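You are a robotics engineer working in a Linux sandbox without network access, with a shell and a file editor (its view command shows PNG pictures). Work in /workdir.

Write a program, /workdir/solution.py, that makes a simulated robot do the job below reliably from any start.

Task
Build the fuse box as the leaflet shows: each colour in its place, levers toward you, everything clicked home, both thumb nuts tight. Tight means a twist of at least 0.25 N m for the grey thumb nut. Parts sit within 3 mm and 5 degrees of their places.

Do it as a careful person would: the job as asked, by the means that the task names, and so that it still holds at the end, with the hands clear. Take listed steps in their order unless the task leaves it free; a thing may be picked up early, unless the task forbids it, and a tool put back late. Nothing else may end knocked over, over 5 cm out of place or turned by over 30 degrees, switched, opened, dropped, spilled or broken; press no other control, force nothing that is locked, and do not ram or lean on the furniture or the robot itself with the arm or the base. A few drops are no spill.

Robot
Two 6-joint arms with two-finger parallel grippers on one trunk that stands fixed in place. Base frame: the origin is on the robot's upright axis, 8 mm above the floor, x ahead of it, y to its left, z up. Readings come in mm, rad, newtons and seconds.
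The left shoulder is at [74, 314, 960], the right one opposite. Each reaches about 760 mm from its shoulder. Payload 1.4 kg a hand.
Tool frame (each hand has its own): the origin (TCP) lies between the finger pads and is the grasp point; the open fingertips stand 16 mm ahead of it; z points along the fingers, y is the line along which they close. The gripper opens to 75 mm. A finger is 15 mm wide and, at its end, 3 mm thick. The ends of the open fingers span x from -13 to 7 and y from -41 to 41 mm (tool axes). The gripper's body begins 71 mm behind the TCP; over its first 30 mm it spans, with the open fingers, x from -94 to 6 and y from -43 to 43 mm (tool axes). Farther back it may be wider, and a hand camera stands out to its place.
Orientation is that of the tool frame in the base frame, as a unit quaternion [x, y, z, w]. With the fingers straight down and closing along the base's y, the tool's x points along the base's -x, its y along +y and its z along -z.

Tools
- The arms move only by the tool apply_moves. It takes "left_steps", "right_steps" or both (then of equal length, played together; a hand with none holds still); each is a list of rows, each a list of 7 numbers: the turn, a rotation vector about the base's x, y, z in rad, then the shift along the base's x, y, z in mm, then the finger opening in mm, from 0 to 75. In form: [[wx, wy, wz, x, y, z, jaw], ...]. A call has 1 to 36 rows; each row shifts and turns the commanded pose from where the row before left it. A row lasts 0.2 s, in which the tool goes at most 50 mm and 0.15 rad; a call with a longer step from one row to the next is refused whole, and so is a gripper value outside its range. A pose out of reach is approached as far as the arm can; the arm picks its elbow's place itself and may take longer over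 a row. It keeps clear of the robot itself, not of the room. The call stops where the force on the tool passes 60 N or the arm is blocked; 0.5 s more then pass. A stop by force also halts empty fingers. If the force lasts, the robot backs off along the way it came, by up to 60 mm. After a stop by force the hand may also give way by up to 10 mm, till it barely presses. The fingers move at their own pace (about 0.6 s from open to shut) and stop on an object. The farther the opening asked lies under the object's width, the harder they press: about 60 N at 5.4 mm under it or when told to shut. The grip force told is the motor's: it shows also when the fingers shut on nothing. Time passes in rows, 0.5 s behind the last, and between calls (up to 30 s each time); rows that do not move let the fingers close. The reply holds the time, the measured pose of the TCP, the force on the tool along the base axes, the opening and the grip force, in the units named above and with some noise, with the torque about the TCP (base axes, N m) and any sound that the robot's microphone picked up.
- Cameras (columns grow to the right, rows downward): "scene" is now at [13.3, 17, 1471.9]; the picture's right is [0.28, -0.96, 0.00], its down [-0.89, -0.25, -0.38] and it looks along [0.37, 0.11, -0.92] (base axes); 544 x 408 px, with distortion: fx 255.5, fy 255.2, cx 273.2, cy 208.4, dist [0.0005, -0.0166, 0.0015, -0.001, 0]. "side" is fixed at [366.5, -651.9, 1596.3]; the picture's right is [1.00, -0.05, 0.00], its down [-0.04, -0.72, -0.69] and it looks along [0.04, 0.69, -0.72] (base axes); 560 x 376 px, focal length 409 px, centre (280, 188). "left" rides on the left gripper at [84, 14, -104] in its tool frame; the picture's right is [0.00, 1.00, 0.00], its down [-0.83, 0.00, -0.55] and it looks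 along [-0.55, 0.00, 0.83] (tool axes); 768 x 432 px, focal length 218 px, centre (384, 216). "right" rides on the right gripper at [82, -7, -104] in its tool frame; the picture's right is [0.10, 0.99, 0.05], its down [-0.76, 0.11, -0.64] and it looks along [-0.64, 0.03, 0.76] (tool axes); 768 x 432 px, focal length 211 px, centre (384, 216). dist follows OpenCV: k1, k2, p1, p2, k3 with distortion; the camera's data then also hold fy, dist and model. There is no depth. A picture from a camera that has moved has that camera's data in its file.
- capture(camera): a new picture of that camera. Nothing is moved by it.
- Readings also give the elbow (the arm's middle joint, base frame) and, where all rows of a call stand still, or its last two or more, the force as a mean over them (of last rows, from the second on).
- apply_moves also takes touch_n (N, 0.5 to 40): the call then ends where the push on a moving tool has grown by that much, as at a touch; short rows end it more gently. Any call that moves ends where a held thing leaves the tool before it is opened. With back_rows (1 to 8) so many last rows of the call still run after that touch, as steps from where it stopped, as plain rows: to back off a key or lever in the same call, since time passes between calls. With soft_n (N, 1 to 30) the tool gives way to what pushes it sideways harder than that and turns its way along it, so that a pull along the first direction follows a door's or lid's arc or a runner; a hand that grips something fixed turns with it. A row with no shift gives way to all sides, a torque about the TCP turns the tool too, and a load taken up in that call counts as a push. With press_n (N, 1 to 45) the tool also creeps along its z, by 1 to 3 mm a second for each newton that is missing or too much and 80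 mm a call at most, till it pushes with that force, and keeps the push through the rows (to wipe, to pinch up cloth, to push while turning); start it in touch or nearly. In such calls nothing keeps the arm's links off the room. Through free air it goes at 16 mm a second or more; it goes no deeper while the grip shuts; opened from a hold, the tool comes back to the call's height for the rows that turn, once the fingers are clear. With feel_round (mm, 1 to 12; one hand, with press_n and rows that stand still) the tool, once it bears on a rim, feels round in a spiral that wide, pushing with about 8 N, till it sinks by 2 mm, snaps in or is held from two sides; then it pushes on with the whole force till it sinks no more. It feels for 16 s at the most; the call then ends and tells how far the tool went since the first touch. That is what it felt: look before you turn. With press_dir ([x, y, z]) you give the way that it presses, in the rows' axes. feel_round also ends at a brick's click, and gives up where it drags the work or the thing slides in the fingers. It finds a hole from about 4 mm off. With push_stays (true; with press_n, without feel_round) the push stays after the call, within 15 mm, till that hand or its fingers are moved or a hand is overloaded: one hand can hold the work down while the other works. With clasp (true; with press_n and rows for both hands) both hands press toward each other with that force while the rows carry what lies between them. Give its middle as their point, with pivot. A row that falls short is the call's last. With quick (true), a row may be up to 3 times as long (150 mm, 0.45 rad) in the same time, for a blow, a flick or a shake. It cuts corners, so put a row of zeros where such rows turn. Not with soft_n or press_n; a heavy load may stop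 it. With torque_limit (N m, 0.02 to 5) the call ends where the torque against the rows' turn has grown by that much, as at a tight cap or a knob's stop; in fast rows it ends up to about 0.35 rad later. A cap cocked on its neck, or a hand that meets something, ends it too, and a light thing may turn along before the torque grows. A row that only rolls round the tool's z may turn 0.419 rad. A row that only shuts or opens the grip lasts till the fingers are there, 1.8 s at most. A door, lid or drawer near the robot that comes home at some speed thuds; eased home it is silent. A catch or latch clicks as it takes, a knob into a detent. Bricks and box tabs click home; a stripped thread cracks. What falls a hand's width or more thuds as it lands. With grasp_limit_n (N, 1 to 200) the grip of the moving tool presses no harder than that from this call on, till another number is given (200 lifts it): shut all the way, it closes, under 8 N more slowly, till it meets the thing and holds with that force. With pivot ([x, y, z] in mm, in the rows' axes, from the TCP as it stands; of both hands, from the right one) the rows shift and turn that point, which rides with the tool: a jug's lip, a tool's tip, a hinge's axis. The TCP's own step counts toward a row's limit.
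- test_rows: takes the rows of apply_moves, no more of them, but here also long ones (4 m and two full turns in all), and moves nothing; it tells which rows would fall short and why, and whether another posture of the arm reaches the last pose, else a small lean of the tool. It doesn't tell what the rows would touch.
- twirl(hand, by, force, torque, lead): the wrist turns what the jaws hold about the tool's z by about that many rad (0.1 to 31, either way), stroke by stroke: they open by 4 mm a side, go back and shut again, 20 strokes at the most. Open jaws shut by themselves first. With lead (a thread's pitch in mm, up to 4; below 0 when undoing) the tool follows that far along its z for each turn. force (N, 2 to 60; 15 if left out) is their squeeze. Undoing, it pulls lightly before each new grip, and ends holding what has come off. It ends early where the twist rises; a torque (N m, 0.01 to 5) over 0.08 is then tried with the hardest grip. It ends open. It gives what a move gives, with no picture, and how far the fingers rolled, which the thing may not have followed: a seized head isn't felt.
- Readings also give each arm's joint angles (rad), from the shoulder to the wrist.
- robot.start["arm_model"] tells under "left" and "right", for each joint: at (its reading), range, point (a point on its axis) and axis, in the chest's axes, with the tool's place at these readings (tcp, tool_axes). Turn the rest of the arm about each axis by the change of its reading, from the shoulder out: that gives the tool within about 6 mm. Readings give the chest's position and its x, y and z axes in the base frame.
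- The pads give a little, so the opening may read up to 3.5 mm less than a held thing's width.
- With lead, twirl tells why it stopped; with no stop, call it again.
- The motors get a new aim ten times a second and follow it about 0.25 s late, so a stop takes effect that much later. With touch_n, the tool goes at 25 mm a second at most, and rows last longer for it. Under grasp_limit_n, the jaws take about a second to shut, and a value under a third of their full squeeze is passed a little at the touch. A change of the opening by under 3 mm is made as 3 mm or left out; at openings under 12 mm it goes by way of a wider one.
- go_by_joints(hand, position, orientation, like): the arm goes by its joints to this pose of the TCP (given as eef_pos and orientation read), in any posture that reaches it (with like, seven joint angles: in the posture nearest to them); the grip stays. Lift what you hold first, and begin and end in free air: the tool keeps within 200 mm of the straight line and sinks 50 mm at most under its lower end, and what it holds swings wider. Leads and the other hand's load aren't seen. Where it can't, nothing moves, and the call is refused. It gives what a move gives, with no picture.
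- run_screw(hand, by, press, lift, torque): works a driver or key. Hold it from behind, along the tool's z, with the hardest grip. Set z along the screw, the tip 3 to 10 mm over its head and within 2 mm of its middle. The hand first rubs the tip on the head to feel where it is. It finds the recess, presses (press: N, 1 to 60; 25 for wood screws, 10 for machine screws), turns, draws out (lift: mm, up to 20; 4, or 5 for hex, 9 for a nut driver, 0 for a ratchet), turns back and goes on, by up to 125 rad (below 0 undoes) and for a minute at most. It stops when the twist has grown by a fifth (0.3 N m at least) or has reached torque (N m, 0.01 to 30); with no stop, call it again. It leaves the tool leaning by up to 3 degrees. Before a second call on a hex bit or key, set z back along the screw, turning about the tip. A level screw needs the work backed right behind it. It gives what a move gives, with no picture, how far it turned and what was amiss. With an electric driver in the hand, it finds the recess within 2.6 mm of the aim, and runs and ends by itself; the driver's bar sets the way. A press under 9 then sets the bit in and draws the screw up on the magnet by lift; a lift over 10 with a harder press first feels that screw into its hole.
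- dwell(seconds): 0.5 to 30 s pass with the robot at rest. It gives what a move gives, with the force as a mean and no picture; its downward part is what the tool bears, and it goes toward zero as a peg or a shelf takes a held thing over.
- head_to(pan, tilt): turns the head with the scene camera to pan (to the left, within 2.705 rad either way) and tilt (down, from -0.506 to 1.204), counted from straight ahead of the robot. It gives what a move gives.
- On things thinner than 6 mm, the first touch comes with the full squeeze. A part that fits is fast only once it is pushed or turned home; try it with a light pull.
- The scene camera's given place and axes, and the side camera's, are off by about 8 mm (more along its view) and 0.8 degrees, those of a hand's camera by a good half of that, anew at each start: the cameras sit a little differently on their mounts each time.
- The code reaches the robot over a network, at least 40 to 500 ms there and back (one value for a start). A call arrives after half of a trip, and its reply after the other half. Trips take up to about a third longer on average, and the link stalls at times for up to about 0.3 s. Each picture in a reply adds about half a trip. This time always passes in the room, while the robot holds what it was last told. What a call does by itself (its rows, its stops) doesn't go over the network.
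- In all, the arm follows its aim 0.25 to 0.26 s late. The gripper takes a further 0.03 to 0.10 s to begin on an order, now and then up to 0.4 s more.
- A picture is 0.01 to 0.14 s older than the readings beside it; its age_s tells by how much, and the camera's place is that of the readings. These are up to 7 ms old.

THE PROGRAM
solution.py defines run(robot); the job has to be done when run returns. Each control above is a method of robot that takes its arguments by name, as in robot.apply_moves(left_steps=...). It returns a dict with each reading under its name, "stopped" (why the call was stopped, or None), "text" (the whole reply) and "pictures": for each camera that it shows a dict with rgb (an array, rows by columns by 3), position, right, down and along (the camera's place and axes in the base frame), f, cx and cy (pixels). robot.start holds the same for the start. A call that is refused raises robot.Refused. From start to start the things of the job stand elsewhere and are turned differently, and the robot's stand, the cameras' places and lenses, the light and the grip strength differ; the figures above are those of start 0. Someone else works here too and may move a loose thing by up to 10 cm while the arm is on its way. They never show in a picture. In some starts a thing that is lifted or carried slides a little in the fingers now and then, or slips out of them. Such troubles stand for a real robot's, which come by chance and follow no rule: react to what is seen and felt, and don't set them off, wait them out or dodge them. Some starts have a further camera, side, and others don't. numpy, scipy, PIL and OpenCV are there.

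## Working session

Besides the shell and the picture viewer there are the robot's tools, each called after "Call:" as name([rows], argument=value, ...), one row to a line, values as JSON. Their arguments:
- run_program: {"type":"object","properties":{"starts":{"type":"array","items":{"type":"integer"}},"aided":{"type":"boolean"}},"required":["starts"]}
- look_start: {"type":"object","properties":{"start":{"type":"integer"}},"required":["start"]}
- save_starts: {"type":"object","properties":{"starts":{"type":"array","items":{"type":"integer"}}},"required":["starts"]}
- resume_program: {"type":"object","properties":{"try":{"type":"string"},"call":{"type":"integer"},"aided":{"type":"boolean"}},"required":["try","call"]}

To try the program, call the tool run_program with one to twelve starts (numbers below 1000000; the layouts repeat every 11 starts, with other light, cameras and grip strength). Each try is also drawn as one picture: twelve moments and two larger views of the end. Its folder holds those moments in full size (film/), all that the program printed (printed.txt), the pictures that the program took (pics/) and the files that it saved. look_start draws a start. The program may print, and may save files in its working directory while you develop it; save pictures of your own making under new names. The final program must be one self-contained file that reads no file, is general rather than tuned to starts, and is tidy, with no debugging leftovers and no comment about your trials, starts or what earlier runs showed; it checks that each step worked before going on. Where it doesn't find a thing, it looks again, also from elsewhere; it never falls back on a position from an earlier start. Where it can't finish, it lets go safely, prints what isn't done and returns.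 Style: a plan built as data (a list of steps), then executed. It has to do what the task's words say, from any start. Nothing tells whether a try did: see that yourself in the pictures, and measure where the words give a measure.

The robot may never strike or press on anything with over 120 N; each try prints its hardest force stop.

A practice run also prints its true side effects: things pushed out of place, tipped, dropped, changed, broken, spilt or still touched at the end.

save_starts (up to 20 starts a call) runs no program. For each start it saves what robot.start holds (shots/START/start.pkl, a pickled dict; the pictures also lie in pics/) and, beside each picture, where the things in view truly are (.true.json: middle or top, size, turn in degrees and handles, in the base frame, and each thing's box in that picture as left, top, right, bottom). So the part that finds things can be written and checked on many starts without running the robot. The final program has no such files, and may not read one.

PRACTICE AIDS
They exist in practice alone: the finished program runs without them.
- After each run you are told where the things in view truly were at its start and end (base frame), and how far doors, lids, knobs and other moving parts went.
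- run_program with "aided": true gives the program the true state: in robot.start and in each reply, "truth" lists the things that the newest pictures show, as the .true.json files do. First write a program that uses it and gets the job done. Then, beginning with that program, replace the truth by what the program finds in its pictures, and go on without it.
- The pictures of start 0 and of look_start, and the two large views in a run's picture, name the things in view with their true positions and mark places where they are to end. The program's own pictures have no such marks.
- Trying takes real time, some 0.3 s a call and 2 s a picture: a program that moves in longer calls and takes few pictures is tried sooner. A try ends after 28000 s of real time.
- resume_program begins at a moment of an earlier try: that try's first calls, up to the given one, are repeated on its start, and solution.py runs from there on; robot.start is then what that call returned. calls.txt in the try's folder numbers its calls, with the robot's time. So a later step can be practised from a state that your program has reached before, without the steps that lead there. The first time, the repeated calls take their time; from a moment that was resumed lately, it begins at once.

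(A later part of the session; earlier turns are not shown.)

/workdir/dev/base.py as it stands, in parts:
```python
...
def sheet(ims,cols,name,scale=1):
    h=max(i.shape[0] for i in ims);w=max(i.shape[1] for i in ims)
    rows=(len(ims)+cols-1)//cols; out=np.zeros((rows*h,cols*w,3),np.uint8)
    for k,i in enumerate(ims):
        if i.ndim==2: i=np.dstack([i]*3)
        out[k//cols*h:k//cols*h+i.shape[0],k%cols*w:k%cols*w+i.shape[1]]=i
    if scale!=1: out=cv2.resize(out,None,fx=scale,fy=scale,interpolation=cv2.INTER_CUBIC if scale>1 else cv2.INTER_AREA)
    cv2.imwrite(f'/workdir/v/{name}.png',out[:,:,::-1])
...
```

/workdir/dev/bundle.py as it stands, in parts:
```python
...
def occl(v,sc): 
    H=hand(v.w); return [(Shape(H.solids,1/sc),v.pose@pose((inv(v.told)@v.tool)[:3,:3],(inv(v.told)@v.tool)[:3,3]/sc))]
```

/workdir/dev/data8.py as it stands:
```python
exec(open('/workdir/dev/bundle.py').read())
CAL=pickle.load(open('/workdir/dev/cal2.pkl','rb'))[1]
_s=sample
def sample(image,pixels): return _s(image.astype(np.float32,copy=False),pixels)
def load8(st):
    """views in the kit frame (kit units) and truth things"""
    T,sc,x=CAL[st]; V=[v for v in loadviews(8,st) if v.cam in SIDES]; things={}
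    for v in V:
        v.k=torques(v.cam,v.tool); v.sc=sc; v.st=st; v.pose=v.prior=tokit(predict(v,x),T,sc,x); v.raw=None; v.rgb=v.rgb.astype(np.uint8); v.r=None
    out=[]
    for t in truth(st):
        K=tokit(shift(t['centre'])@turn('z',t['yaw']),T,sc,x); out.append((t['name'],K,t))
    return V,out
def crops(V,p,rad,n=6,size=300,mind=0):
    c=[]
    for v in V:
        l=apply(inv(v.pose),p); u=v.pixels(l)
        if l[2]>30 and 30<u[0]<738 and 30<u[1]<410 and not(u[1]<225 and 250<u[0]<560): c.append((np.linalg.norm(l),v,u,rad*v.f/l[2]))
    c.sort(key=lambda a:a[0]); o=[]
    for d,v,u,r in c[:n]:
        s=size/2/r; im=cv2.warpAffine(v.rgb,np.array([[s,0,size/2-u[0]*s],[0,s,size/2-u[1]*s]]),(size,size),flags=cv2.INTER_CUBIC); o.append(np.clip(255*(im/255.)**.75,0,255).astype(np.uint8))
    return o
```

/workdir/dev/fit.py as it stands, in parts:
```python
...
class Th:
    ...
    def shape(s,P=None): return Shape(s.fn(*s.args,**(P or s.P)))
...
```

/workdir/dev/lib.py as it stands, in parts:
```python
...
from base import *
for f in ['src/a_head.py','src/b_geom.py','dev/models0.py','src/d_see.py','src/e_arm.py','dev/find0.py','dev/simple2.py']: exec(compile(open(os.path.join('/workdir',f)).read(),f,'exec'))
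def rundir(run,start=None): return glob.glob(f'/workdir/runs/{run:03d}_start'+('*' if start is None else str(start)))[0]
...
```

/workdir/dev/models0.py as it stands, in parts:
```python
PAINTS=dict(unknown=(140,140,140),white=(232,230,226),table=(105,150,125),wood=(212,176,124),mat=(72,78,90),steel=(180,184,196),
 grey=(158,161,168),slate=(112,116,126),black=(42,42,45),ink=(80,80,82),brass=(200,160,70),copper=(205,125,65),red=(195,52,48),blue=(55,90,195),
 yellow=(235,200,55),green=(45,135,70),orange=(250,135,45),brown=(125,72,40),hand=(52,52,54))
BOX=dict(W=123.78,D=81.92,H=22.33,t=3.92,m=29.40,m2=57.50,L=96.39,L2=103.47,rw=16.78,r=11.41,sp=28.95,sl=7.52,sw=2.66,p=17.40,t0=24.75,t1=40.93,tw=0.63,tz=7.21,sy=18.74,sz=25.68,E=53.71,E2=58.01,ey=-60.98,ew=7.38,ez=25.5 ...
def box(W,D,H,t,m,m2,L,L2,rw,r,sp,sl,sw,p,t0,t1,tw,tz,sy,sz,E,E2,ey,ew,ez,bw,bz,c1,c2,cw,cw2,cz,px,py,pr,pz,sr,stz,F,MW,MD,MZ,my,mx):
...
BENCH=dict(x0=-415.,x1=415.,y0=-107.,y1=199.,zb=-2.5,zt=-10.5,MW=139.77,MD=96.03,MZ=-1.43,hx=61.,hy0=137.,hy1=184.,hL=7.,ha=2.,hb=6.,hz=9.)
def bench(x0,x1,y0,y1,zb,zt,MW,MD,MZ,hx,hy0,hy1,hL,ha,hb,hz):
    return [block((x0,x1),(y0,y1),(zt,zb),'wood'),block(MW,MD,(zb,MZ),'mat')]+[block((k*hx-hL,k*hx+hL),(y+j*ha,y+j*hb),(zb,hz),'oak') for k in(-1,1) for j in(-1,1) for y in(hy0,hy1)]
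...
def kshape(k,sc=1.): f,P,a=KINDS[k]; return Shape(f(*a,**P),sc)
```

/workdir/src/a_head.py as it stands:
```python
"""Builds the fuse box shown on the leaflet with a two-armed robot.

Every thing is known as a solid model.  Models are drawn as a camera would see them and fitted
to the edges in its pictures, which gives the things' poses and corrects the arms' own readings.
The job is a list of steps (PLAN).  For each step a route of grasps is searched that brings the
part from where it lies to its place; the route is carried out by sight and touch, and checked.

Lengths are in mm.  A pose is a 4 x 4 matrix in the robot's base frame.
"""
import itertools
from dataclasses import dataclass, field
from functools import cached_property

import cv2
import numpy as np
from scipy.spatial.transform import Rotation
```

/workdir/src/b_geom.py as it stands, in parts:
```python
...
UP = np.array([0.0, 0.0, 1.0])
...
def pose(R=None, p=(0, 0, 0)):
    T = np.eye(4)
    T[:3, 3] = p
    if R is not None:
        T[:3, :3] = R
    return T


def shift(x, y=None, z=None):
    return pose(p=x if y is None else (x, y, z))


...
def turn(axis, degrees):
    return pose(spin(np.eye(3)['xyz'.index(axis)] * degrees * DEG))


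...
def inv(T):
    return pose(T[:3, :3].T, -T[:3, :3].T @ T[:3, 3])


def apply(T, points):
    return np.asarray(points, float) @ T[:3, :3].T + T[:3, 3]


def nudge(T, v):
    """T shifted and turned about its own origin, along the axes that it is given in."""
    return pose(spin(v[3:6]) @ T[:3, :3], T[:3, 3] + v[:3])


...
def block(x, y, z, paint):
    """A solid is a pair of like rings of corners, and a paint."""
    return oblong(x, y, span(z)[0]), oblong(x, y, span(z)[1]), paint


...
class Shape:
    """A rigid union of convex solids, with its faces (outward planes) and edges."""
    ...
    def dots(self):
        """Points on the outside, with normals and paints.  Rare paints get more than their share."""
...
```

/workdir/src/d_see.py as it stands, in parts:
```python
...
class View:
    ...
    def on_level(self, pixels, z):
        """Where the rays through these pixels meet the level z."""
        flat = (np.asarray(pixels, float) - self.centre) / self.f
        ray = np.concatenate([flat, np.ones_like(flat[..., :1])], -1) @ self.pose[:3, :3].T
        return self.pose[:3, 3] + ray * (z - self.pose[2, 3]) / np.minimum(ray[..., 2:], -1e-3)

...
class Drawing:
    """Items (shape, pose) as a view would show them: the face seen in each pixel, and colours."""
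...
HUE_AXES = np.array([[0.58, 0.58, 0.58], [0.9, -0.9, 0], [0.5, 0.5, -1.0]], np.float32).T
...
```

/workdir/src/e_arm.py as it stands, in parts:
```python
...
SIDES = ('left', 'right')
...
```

View /workdir/v/a.png

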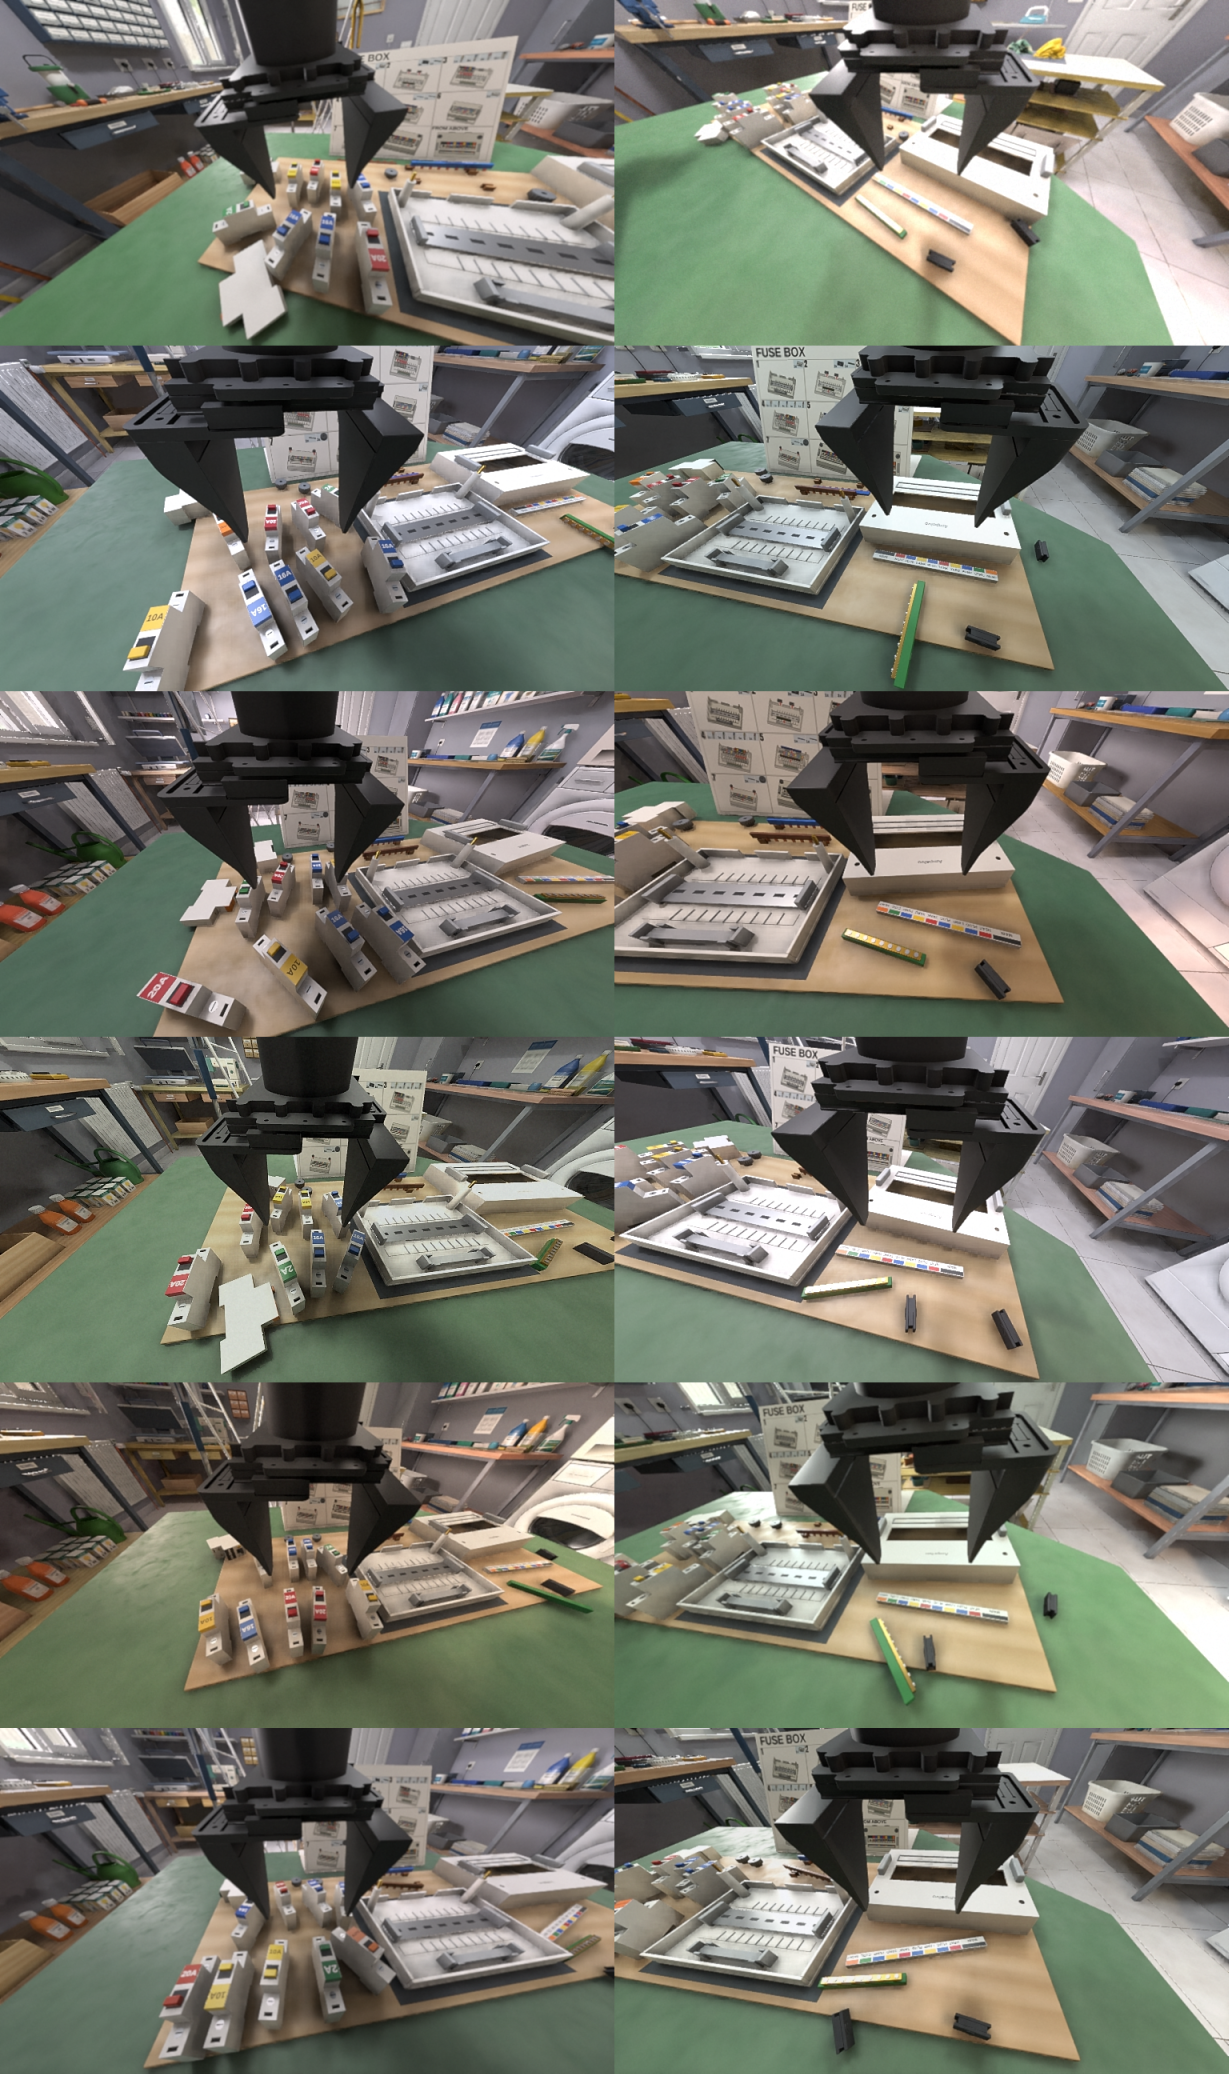

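```bash
cd /workdir && cat > src/f_find.py <<'E'


# --------------------------------------------------------------------------------------------
# Finding things by their colours
# --------------------------------------------------------------------------------------------

LEVELS, DARKEST, STEP = 56, np.log(25), np.log(281 / 25) / 56


@cache
def paint_odds():
    """For each paint and colour code: the log odds of that paint against just anything."""
    levels = DARKEST + (np.arange(LEVELS, dtype=np.float32) + 0.5) * STEP
    hues = np.stack(np.meshgrid(levels, levels, levels, indexing='ij'), -1).reshape(-1, 3) @ HUE_AXES
    table = []
    for name, rgb in PAINTS.items():
        loose = 0.07 + 0.1 * np.linalg.norm((np.log(np.array(rgb) + 25) @ HUE_AXES)[1:])
        shades = np.minimum(np.geomspace(*SHADES.get(name, (0.4, 1.15)), 7)[:, None] * rgb, 255)
        spread = np.array([0.25, loose, loose], np.float32)
        far = np.min([(((hues - hue) / spread) ** 2).sum(1)
                      for hue in (np.log(shades + 25) @ HUE_AXES).astype(np.float32)], axis=0)
        table.append(np.maximum(3 - far / 2, -1.5) * (name != 'unknown'))
    return np.array(table, np.float32)


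def balance(view, drawing):
    """Gains for the colour channels that make the known white things white."""
    white = cv2.erode(np.isin(drawing.paint, list(PAINTS).index('white'))[drawing.face].astype(np.uint8),
                      np.ones((5, 5), np.uint8))[::drawing.fine, ::drawing.fine] > 0
    seen = view.raw[white]
    seen = seen[seen.max(1) < 250]
    if len(seen) < 200:
        return None
    cast = np.median(seen / seen.mean(1, keepdims=True), axis=0)
    return np.array(PAINTS['white']) / cast / np.clip(np.percentile(view.raw[white].mean(1), 85), 150, 250)


class Search:
    """Looks in several views for what the known items leave unexplained."""

    def __init__(self, views, items_in, ground):
        self.views, self.items_in, self.ground = views, items_in, ground
        self.chance = np.random.default_rng(1)
        self.codes = []
        for view in views:
            level = np.clip((np.log(view.rgb + 25) - DARKEST) / STEP, 0, LEVELS - 1).astype(np.int32)
            self.codes.append((level[..., 0] * LEVELS + level[..., 1]) * LEVELS + level[..., 2])
        self.explain()

    def explain(self):
        self.known, self.nearness = [], []
        for view, code in zip(self.views, self.codes):
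            drawing = Drawing(view, self.items_in(view), fine=1)
            paint = drawing.paint[drawing.face]
            odds = np.where(paint > 0, paint_odds()[paint, code], 2).astype(np.float32)
            self.known.append(np.maximum(cv2.dilate(odds, np.ones((2, 2), np.uint8)), 0))
            self.nearness.append(drawing.nearness)

    def score(self, shape, poses, count=240):
        """From -1 to 1: how much better the pictures are explained with the shape at each pose."""
        points, normals, paints = (a[:count] for a in shape.dots)
        points, normals = np.c_[points, np.ones(len(points))].T.astype(np.float32), normals.T.astype(np.float32)
        total, weight = np.zeros(len(poses)), np.full(len(poses), 0.05 * len(paints))
        for view, code, known, nearness in zip(self.views, self.codes, self.known, self.nearness):
            M = (inv(view.pose) @ poses)[:, :3].astype(np.float32)
            middle = view.pixels(M[:, :, 3])
            some = np.flatnonzero((M[:, 2, 3] > 40) & (abs(middle - view.centre) < view.size * 0.55).all(1))
            local, facing = M[some] @ points, M[some, :, :3] @ normals
            near = 1 / np.maximum(local[:, 2], 10)
            u, v = ((local[:, k] * near * view.f + view.centre[k]).astype(np.int32) for k in (0, 1))
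            inside = (u >= 0) & (u < view.size[0]) & (v >= 0) & (v < view.size[1])
            at = (v * view.size[0] + u) * inside
            share = np.maximum(-(local * facing).sum(1), 0) * near ** 2 * view.f
            share *= inside & (nearness.take(at) * (local[:, 2] - 12) < 1)
            gain = np.clip((paint_odds()[paints, code.take(at)] - known.take(at)) / 2.5, -1, 1)
            total[some] += (share * gain).sum(1)
            weight[some] += share.sum(1)
        return total / weight

    def guesses(self, shape, rests, paint, count):
        """Resting poses that put a point of this paint on an unexplained pixel of its colour."""
        index, poses = list(PAINTS).index(paint), []
        points = shape.dots[0][shape.dots[2] == index]
        for view, code, known in zip(self.views, self.codes, self.known):
            likely = cv2.erode((paint_odds()[index][code] - known > 1).astype(np.uint8), np.ones((2, 2), np.uint8))
            pixels = np.argwhere(likely)[:, ::-1] + 0.5
            if len(pixels):
                n = count // len(self.views)
                odds = np.linalg.norm(view.on_level(pixels, self.ground.level + 30) - view.pose[:3, 3], axis=1)
                odds = np.where(odds < 900, odds, 1e-3)
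                pixels = pixels[self.chance.choice(len(pixels), n, p=odds / odds.sum())]
                T = np.tile(np.eye(4), (n, 1, 1))
                heading = Rotation.from_rotvec(self.chance.uniform(0, 2 * np.pi, (n, 1)) * UP).as_matrix()
                T[:, :3, :3] = heading @ np.array(rests)[self.chance.integers(len(rests), size=n), :3, :3]
                arm = np.einsum('nij,nj->ni', T[:, :3, :3], points[self.chance.integers(len(points), size=n)])
                rise = arm[:, 2:] - (T[:, 2, :3] @ shape.corners.T).min(1, keepdims=True)
                level = self.ground.under(view.on_level(pixels, self.ground.level + rise))
                T[:, :3, 3] = view.on_level(pixels, level[:, None] + rise) - arm
                poses.append(T[self.ground.holds(T[:, :3, 3])])
        return np.concatenate(poses) if poses else np.zeros((0, 4, 4))

    def improve(self, shape, T):
        """Climbs from a pose to the best one nearby."""
        middle = shift(shape.middle)
        for size in (1.0, 0.8, 0.6, 0.45, 0.3, 0.2):
            lever = 1 / max(shape.radius, 15)
            steps = self.chance.normal(size=(160, 6)) * [5, 5, 2.5, 2 * lever, 2 * lever, 8 * lever] * size
            steps[0] = 0
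            poses = np.tile(T @ middle, (len(steps), 1, 1))
            poses[:, :3, :3] = Rotation.from_rotvec(steps[:, 3:]).as_matrix() @ poses[:, :3, :3]
            poses[:, :3, 3] += steps[:, :3]
            best = np.argsort(-self.score(shape, poses @ inv(middle), 140))[:5]
            T = nudge(T @ middle, steps[best].mean(0)) @ inv(middle)
        return T

    def candidates(self, shape, rests, paint, count):
        """The best poses for a shape, each with its score."""
        poses = self.guesses(shape, rests, paint, 5000)
        poses = poses[np.argsort(-self.score(shape, poses, 50))[:400]]
        poses = poses[np.argsort(-self.score(shape, poses))]
        found = []
        while len(poses) and len(found) < count:
            found.append(self.improve(shape, poses[0]))
            away = np.linalg.norm((poses - poses[0])[:, :3] @ [*shape.middle, 1], axis=1)
            alike = (poses[:, :3, :3] * poses[0, :3, :3]).sum((1, 2)) > 2
            poses = poses[(away > 0.4 * shape.radius) | ~alike]
        return [(self.score(shape, T[None])[0], T) for T in found]
E
sed -i 's/from functools import cached_property/from functools import cache, cached_property/' src/a_head.py
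sed -i "s#'src/e_arm.py',#'src/e_arm.py','src/f_find.py',#" dev/lib.py
cat >> dev/models0.py <<'E'
SHADES=dict(white=(.35,1.15),black=(.5,1.6),hand=(.4,2),table=(.4,1.3),mat=(.5,1.3))
E
cat > dev/det8.py <<'E'
exec(open('/workdir/dev/data8.py').read())
class Gr:
    level=-2.5
    def under(s,p): return np.where((abs(p[:,0])<415)&(p[:,1]>-107)&(p[:,1]<199),-2.5,-10.5)
    def holds(s,p): return (abs(p[:,0])<560)&(p[:,1]>-280)&(p[:,1]<300)
I=np.eye(4); SY=[turn('y',90),turn('y',-90)]; SX=[turn('x',90),turn('x',-90)]
LOOK=dict(cover=([I],'white',1),red=([I,I]+SY,'red',2),blue=([I,I]+SY,'blue',3),yellow=([I,I]+SY,'yellow',2),green=([I,I]+SY,'green',1),orange=([I]+SY,'white',1),rcd=([I]+SY*2,'white',1),
 bluebar=([I]+SX,'blue',1),brownbar=([I]+SX,'brown',1),earth=([I]+SX,'green',1),grommet=([I]+SX,'black',2),strip=([I],'white',1),nut=([I,turn('x',180)],'slate',2))
def prep(V,known):
    for c in SIDES:
        G=[]
        for v in V:
            if v.cam==c:
                v.raw=v.rgb.astype(np.float32); g=balance(v,Drawing(v,known+occl(v,v.sc),fine=1))
                if g is not None: G.append(g)
        G=np.array(G); g=np.median(G,0)
        print(c,'gain',g,'sd',G.std(0),(G/G.mean(1,keepdims=True)).std(0))
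        for v in V:
            if v.cam==c: v.rgb=np.minimum(v.raw*g,255).astype(np.uint8); v.raw=None
def detect(V,known):
    S=Search(V,lambda v:known+occl(v,v.sc),Gr()); need={k:LOOK[k][2] for k in LOOK}; found=[]; sh={k:kshape(k) for k in LOOK}
    for rnd,thr in enumerate((.45,.35,.25,.15,.1)):
        C=[(s,k,T) for k in need if need[k] for s,T in S.candidates(sh[k],LOOK[k][0],LOOK[k][1],need[k]*2+3)]
        C.sort(key=lambda c:-c[0])
        print('round',rnd,{k:round(max([c[0] for c in C if c[1]==k]+[0]),2) for k in need if need[k]})
        for s,k,T in C:
            if need[k] and s>thr:
                s2=S.score(sh[k],T[None])[0]
                if s2>thr and s2>.7*s:
                    need[k]-=1; found.append((k,T,s2)); known.append((sh[k],T)); S.explain()
        if not any(need.values()): break
    return found
NAMES=dict(cover='fuse box c',red='twenty',blue='sixteen',yellow='ten amp',green='two amp',orange='night',rcd='residual',bluebar='blue comb',brownbar='brown comb',earth='green earth',grommet='cable')
if __name__=='__main__':
  for st in map(int,sys.argv[1:]):
    V,tr=load8(st); known=[(Shape(box(**BOX)),I),(Shape(bench(**BENCH)),I),(Shape(table()),I)]
    prep(V,known)
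    U=[v for v in V if v.tag=='survey']+[V[0],V[16],V[26],V[31]]
    for v in U: v.rgb=v.rgb.astype(np.float32)
    t=time.time(); found=detect(U,known); print('time',time.time()-t)
    for k,T,s in found:
        c=apply(T,kshape(k).middle); d=min([(np.linalg.norm(K[:3,3]-c),t['tilt']) for n,K,t in tr if k in NAMES and n.startswith(NAMES[k])]+[(999,0)])
        print(st,k,round(s,2),c.round(0),'up',T[2,:3].round(2),'dist',np.round(d,0))
    pickle.dump(found,open(f'/workdir/dev/found{st}.pkl','wb'))
    ims=[]
    for v in U[:6]: ims+=[v.rgb.astype(np.uint8),Drawing(v,known+occl(v,v.sc)).rgb.astype(np.uint8)]
    sheet(ims,2,f'det{st}',.8)
E
OMP_NUM_THREADS=1 python dev/det8.py 3
```

```text
left gain [1.032 1.024 0.971] sd [0.088 0.089 0.087] [0.005 0.001 0.006]
right gain [1.068 1.019 1.009] sd [0.043 0.041 0.041] [0.005 0.002 0.006]
round 0 {'cover': np.float64(0.65), 'red': np.float64(0.68), 'blue': np.float64(0.67), 'yellow': np.float64(0.72), 'green': np.float64(0.43), 'orange': np.float64(0.85), 'rcd': np.float64(0.8), 'bluebar': 0, 'brownbar': np.float64(0.0), 'earth': np.float64(0.0), 'grommet': np.float64(0.55), 'strip': np.float64(0.09), 'nut': np.float64(0.73)}
round 1 {'cover': np.float64(0.46), 'red': np.float64(0.45), 'blue': np.float64(0.44), 'green': np.float64(0.45), 'bluebar': 0, 'brownbar': np.float64(0.0), 'earth': np.float64(0.22), 'grommet': np.float64(0.46), 'strip': np.float64(0.01)}
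round 2 {'red': np.float64(0.35), 'green': np.float64(0.34), 'bluebar': 0, 'brownbar': np.float64(0.0), 'earth': np.float64(0.0), 'strip': 0}
round 3 {'green': np.float64(0.0), 'bluebar': 0, 'brownbar': np.float64(0.0), 'earth': np.float64(0.23), 'strip': np.float64(0.0)}
round 4 {'green': np.float64(0.24), 'bluebar': 0, 'brownbar': np.float64(0.0), 'strip': 0}
time 9.653139352798462
3 orange 0.85 [469. 236.  -3.] up [ 1.    0.02 -0.09] dist [807.   0.]
3 rcd 0.73 [-163.  271.    3.] up [-1.    0.   -0.03] dist [234.  90.]
3 nut 0.73 [486. 307.   8.] up [-0.06 -0.01 -1.  ] dist [999   0]
3 yellow 0.72 [372.  88.   7.] up [ 0.99  0.   -0.13] dist [604.   0.]
3 yellow 0.71 [ 26. 279.  -5.] up [ 1.   -0.05  0.04] dist [396.   0.]
3 nut 0.69 [541. 302.  -2.] up [ 0.23  0.25 -0.94] dist [999   0]
3 blue 0.67 [-303.  -32.    6.] up [-1.    0.02 -0.04] dist [27.  0.]
3 blue 0.6 [132. 283. -10.] up [ 1.   -0.01 -0.05] dist [424.   0.]
3 grommet 0.58 [454.  54.  -5.] up [-0.35  0.94  0.01] dist [29.  0.]
3 cover 0.46 [272. 112.  23.] up [ 0.01 -0.03  1.  ] dist [33.  0.]
3 grommet 0.46 [343. -94.  -1.] up [-0.06 -0.97  0.23] dist [17.  0.]
3 red 0.45 [-320.   64.    5.] up [-1.   -0.05 -0.04] dist [68.  0.]
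3 blue 0.44 [-438.  -51.    0.] up [-1.   -0.02 -0.05] dist [147.   0.]
3 red 0.35 [-221.   82.   14.] up [ 1.    0.01 -0.07] dist [28.  0.]
3 earth 0.23 [ 253. -159.   -6.] up [0.09 0.99 0.06] dist [62. 90.]
3 green 0.24 [ 91. 320.  -1.] up [-1.    0.07  0.03] dist [335.   0.]
```

```bash
cd /workdir && cat > dev/init8.py <<'E'
exec(open('/workdir/dev/det8.py').read().split("if __name__")[0])
def guided(st):
    V,tr=load8(st); known=[(Shape(box(**BOX)),I),(Shape(bench(**BENCH)),I),(Shape(table()),I)]
    prep(V,known)
    U=[v for v in V if v.tag=='survey']+[V[0],V[16],V[26],V[31]]
    for v in U: v.rgb=v.rgb.astype(np.float32)
    known.append((Shape([block((-300,180),(232,240),(-10,300),'unknown')]),I))
    S=Search(U,lambda v:known+occl(v,v.sc),Gr()); found=[]; rng=np.random.default_rng(0)
    for k in NAMES:
        sh=kshape(k)
        for n,K,t in tr:
            if not n.startswith(NAMES[k]): continue
            rests=[I] if t['tilt']<45 else (SX if k in('bluebar','brownbar','earth','grommet') else SY)
            P=[]
            for R in rests:
                for a in ([0] if t['tilt']<45 else [0,90,180,270]):
                    for j in range(500):
                        P.append(shift(rng.normal(size=3)*[7,7,3])@K@turn('z',a+rng.normal()*2)@R@shift(-sh.middle))
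            P=np.array(P); s=S.score(sh,P); j=s.argmax(); T=S.improve(sh,P[j]); found.append((k,T))
            print(st,k,t['tilt'],j//500,round(s[j],2),round(S.score(sh,T[None])[0],2),(apply(T,sh.middle)-K[:3,3]).round(0),T[2,:3].round(2))
            known.append((sh,T))
        S.explain()
    S.ground.holds=lambda p:(abs(p[:,0])<410)&(p[:,1]>-110)&(p[:,1]<210)
    for k in('strip','nut','nut'):
        sh=kshape(k); s,T=max(S.candidates(sh,LOOK[k][0][:1],LOOK[k][1],8),key=lambda c:c[0]); print(k,s,T[:3,3].round(0)); found.append((k,T)); known.append((sh,T)); S.explain()
    pickle.dump(found,open(f'/workdir/dev/found{st}.pkl','wb'))
    ims=[]
    for v in U[:6]: ims+=[v.rgb.astype(np.uint8),Drawing(v,known+occl(v,v.sc)).rgb.astype(np.uint8)]
    sheet(ims,2,f'det{st}',.8)
for st in map(int,sys.argv[1:]): guided(st)
E
OMP_NUM_THREADS=1 python dev/init8.py 3
```

```text
left gain [1.032 1.024 0.971] sd [0.088 0.089 0.087] [0.005 0.001 0.006]
right gain [1.068 1.019 1.009] sd [0.043 0.041 0.041] [0.005 0.002 0.006]
3 cover 0 0 0.4 0.45 [-25.  10.   2.] [-0.03  0.01  1.  ]
3 red 0 0 0.02 0.13 [-24.  -3.  -2.] [ 0.03 -0.08  1.  ]
3 red 0 0 -0.07 0.04 [ 22. -13.  -2.] [-0.1   0.02  0.99]
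3 blue 0 0 0.15 0.17 [-20. -12.  -2.] [0.01 0.   1.  ]
3 blue 0 0 0.12 0.22 [-21.  -8.  -0.] [ 0.05 -0.05  1.  ]
3 blue 0 0 0.06 0.12 [-20. -13.  -3.] [-0.09  0.03  1.  ]
3 yellow 0 0 -0.23 -0.24 [-22.  -9.  -1.] [ 0.02 -0.02  1.  ]
3 yellow 0 0 -0.09 0.09 [-25. -14.  -4.] [ 0.05 -0.08  1.  ]
3 green 0 0 -0.22 -0.08 [-25.  -8.  -1.] [ 0.01 -0.05  1.  ]
3 orange 0 0 0.0 0.13 [-19. -20.  -1.] [-0.09  0.03  1.  ]
3 rcd 90 3 0.14 0.29 [-30.   8.   6.] [-1.   -0.01 -0.09]
3 bluebar 90 0 -0.51 -0.47 [-11. -16.   5.] [ 0.03  1.   -0.01]
3 brownbar 0 0 -0.28 -0.21 [-24.  -4.   0.] [0.02 0.03 1.  ]
3 earth 90 0 -0.43 -0.39 [-17.  -4.   6.] [-0.01  1.    0.02]
3 grommet 0 0 0.31 0.45 [-13.  10.   1.] [-0.07  0.09  0.99]
3 grommet 0 0 0.11 0.71 [-26.  16.   3.] [0.34 0.02 0.94]
strip 0.05526187919546986 [304. 216. -10.]
nut 0.4365985865879243 [-204.  173.    1.]
nut 0.036575519928611404 [ 87. -86. -11.]
```

View /workdir/v/det3.png

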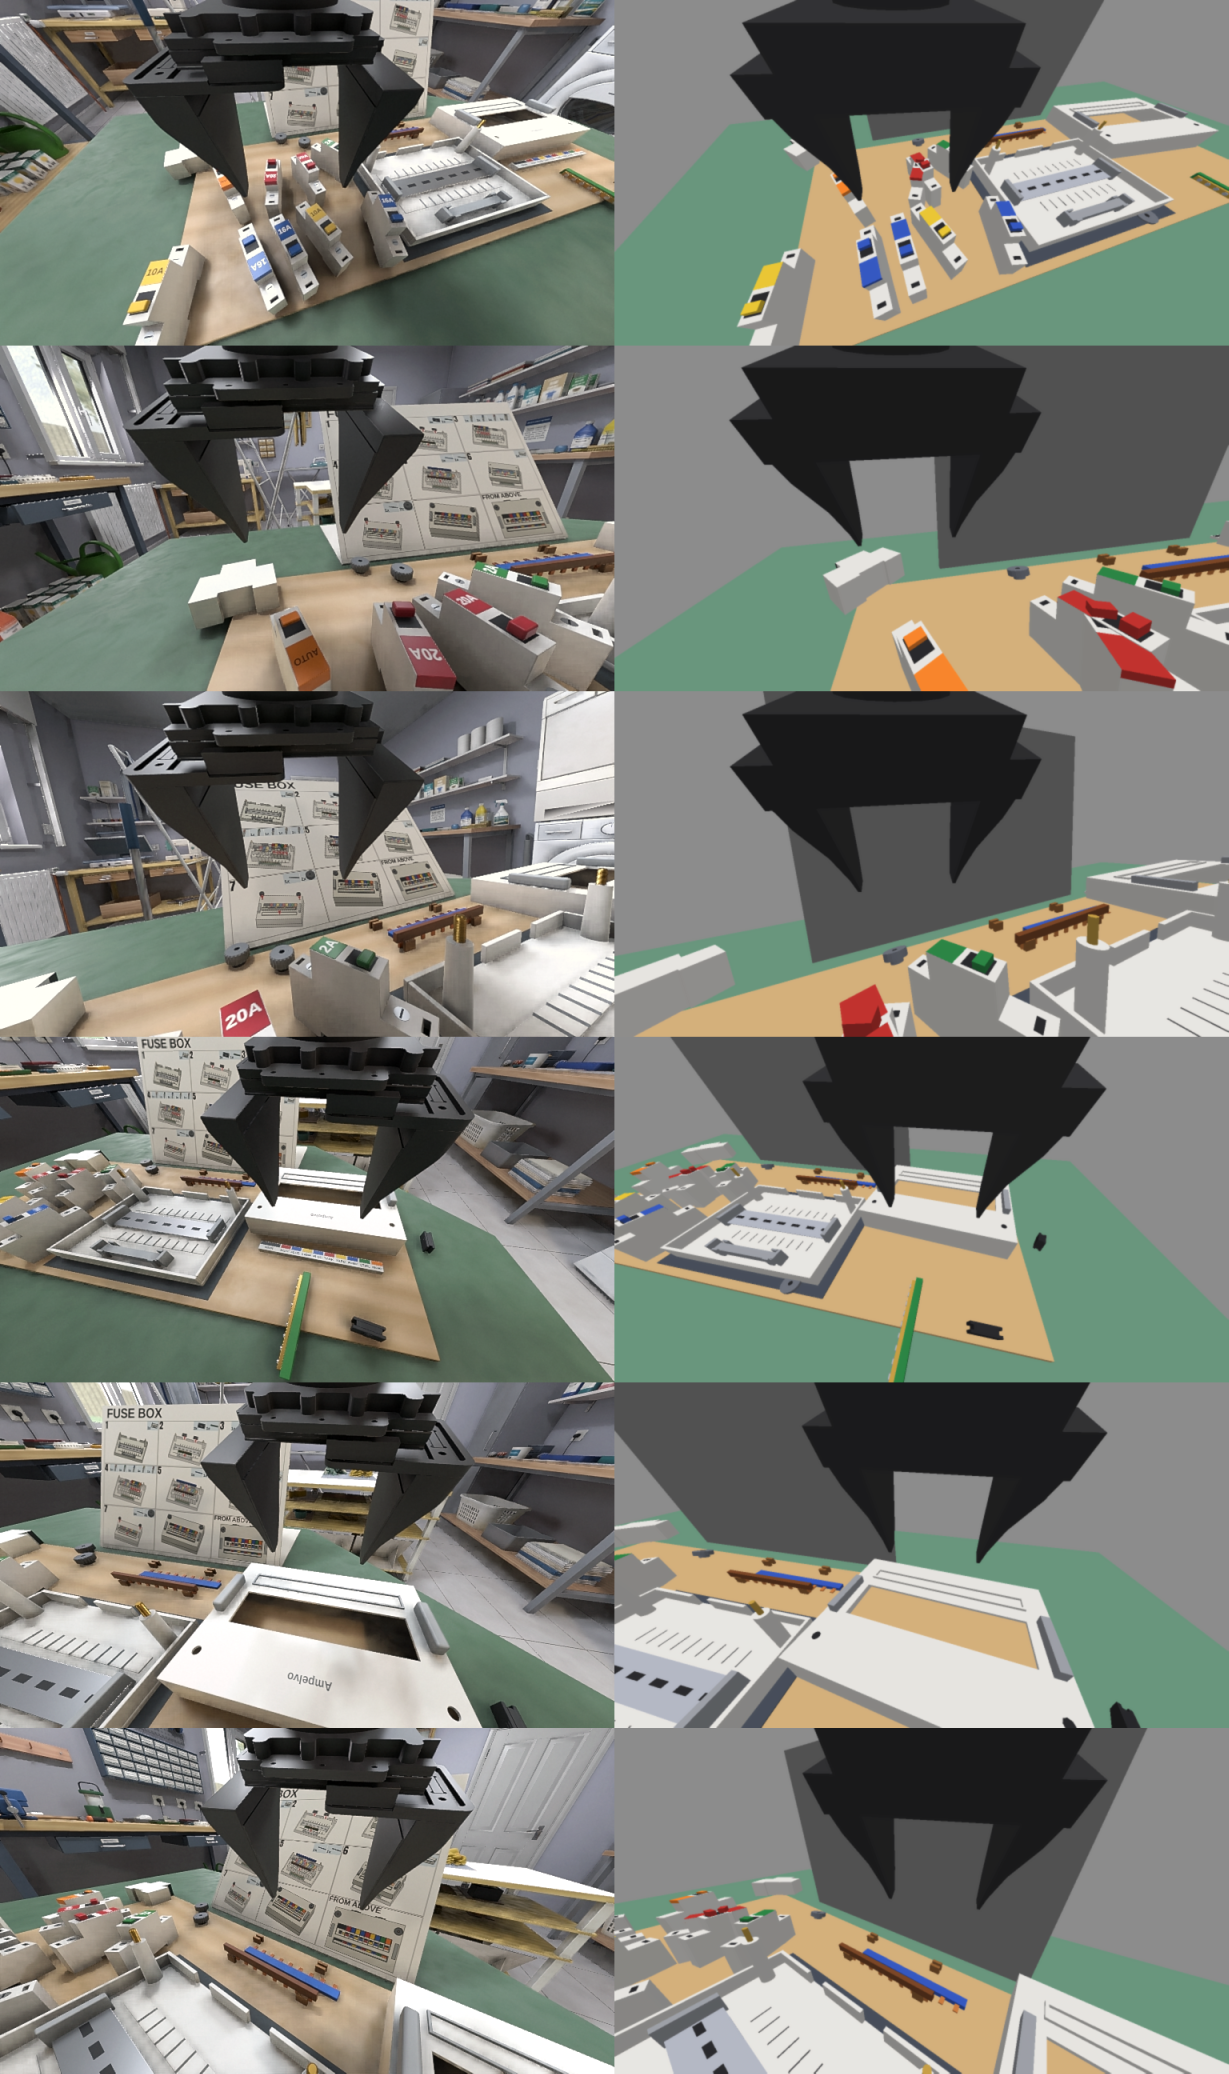

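```bash
cd /workdir && python - <<'E'
s=open('dev/init8.py').read()
s=s.replace("rng=np.random.default_rng(0)\n","rng=np.random.default_rng(0); off=[]\n")
s=s.replace("P.append(shift(rng.normal(size=3)*[7,7,3])@K","P.append(shift(rng.normal(size=3)*([5,5,2] if len(off)>2 else [9,9,3] if off else [15,15,3])+(np.median(off[-5:],0)*[1,1,0] if off else 0))@K")
s=s.replace("            known.append((sh,T))\n","            known.append((sh,T)); off.append(apply(T,sh.middle)-K[:3,3])\n")
s=s.replace("    for k in NAMES:\n","    for k in 'cover grommet earth bluebar brownbar blue green red yellow orange rcd'.split():\n")
s=s.replace("    S=Search(U,lambda v:known+occl(v,v.sc),Gr());","    S=Search(U,lambda v:known+occl(v,v.sc),Gr());")
open('dev/init8.py','w').write(s)
E
cat > /tmp/t.py <<'E'
exec(open('/workdir/dev/det8.py').read().split("if __name__")[0])
V,tr=load8(3); known=[(Shape(box(**BOX)),I),(Shape(bench(**BENCH)),I),(Shape(table()),I)]
prep(V,known)
known+=[(kshape(k),T) for k,T in pickle.load(open('/workdir/dev/found3.pkl','rb')) if k not in('strip','nut')]
D={}
for v in V[::2]+V[23:26]:
    d=Drawing(v,known+occl(v,v.sc),fine=1); P=d.paint[d.face].astype(np.uint8); k=np.ones((3,3),np.uint8); ok=cv2.erode(P,k)==cv2.dilate(P,k)
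    for i,n in enumerate(PAINTS):
        D.setdefault(n,[]).append(v.rgb[ok&(P==i)])
for n in D:
    x=np.concatenate(D[n]).astype(float)
    if len(x): 
        f=np.log(x+25)@HUE_AXES; print(n,len(x),np.median(x,0),np.percentile(f,[15,50,85],axis=0).T.round(2).tolist(),(np.log(np.array(PAINTS[n])+25)@HUE_AXES).round(2))
E
OMP_NUM_THREADS=1 python /tmp/t.py
```

```text
left gain [1.032 1.024 0.971] sd [0.088 0.089 0.087] [0.005 0.001 0.006]
right gain [1.068 1.019 1.009] sd [0.043 0.041 0.041] [0.005 0.002 0.006]
unknown 3553070 [108. 108. 106.] [[7.66, 8.5, 9.24], [-0.02, 0.01, 0.03], [-0.06, 0.0, 0.07]] [8.88 0.   0.  ]
white 1037258 [166. 160. 154.] [[8.37, 9.08, 9.73], [-0.0, 0.01, 0.05], [0.01, 0.03, 0.1]] [9.64 0.01 0.02]
table 2038905 [ 93. 113.  97.] [[8.07, 8.41, 8.81], [-0.16, -0.14, 0.02], [0.02, 0.04, 0.07]] [ 8.72 -0.27  0.01]
wood 709401 [171. 149. 123.] [[8.18, 8.95, 9.24], [0.08, 0.11, 0.13], [0.16, 0.22, 0.28]] [9.15 0.15 0.38]
mat 92392 [50. 53. 55.] [[6.98, 7.57, 8.01], [-0.05, -0.04, -0.01], [-0.07, -0.05, -0.01]] [ 8.09 -0.05 -0.14]
steel 63788 [164. 165. 168.] [[8.73, 9.14, 9.79], [-0.02, -0.01, 0.01], [-0.04, -0.02, 0.03]] [ 9.32 -0.02 -0.07]
grey 62112 [132. 135. 135.] [[8.02, 8.82, 9.3], [-0.02, -0.01, 0.0], [-0.04, -0.02, 0.01]] [ 9.1  -0.01 -0.05]
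black 10777 [64. 64. 63.] [[7.06, 7.79, 8.92], [-0.03, -0.01, 0.03], [-0.04, -0.0, 0.07]] [ 7.34 -0.   -0.04]
brass 4810 [116. 111.  64.] [[7.65, 8.34, 9.04], [-0.23, 0.12, 0.2], [0.18, 0.49, 0.66]] [8.81 0.18 0.76]
copper 885 [141. 120.  98.] [[7.66, 8.64, 9.13], [0.1, 0.12, 0.29], [0.22, 0.25, 0.46]] [8.67 0.38 0.72]
red 15480 [147. 105. 100.] [[8.22, 8.5, 9.2], [0.03, 0.07, 0.68], [0.05, 0.09, 0.29]] [8.14 0.94 0.58]
blue 19583 [ 92. 121. 173.] [[8.03, 8.73, 9.37], [-0.31, -0.11, 0.05], [-0.61, -0.3, 0.08]] [ 8.42 -0.33 -0.83]
yellow 3017 [221. 193. 106.] [[8.34, 9.17, 9.38], [0.04, 0.11, 0.14], [0.13, 0.58, 0.69]] [8.91 0.13 1.11]
green 8266 [ 89. 144.  94.] [[7.99, 8.51, 9.29], [-0.45, -0.26, 0.0], [0.03, 0.15, 0.23]] [ 8.05 -0.74  0.11]
orange 4831 [132.  93.  77.] [[7.96, 8.29, 8.78], [0.05, 0.25, 0.44], [0.09, 0.37, 0.74]] [8.67 0.49 1.1 ]
brown 21099 [76. 53. 39.] [[7.26, 7.62, 8.66], [0.12, 0.23, 0.28], [0.2, 0.31, 0.39]] [7.98 0.39 0.62]
hand 1500414 [47. 46. 44.] [[6.81, 7.41, 8.57], [-0.02, 0.0, 0.03], [-0.02, 0.02, 0.06]] [ 7.57  0.   -0.03]
oak 6492 [95. 76. 56.] [[7.21, 8.04, 8.94], [0.12, 0.2, 0.26], [0.23, 0.33, 0.44]] [8.34 0.3  0.61]
```

```bash
cd /workdir && cat >> dev/models0.py <<'E'
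PAINTS.update(wood=(212,180,140),table=(108,148,118),red=(190,68,68),blue=(75,110,195),yellow=(230,200,85),green=(70,148,82),orange=(235,140,68),brown=(118,75,52),oak=(150,112,78),copper=(200,135,92),brass=(200,172,90),mat=(70,75,84))
E
sed -i 's/loose = 0.07 + 0.1 \*/loose = 0.05 + 0.13 */' src/f_find.py
(OMP_NUM_THREADS=1 python dev/init8.py 3 1 4 > /tmp/a.txt &  OMP_NUM_THREADS=1 python dev/init8.py 6 7 10 > /tmp/b.txt; wait); cat /tmp/a.txt /tmp/b.txt | grep -v gain | cut -c1-70 | paste - - | column -t -s$'\t'
```

```text
bash: column: command not found
```

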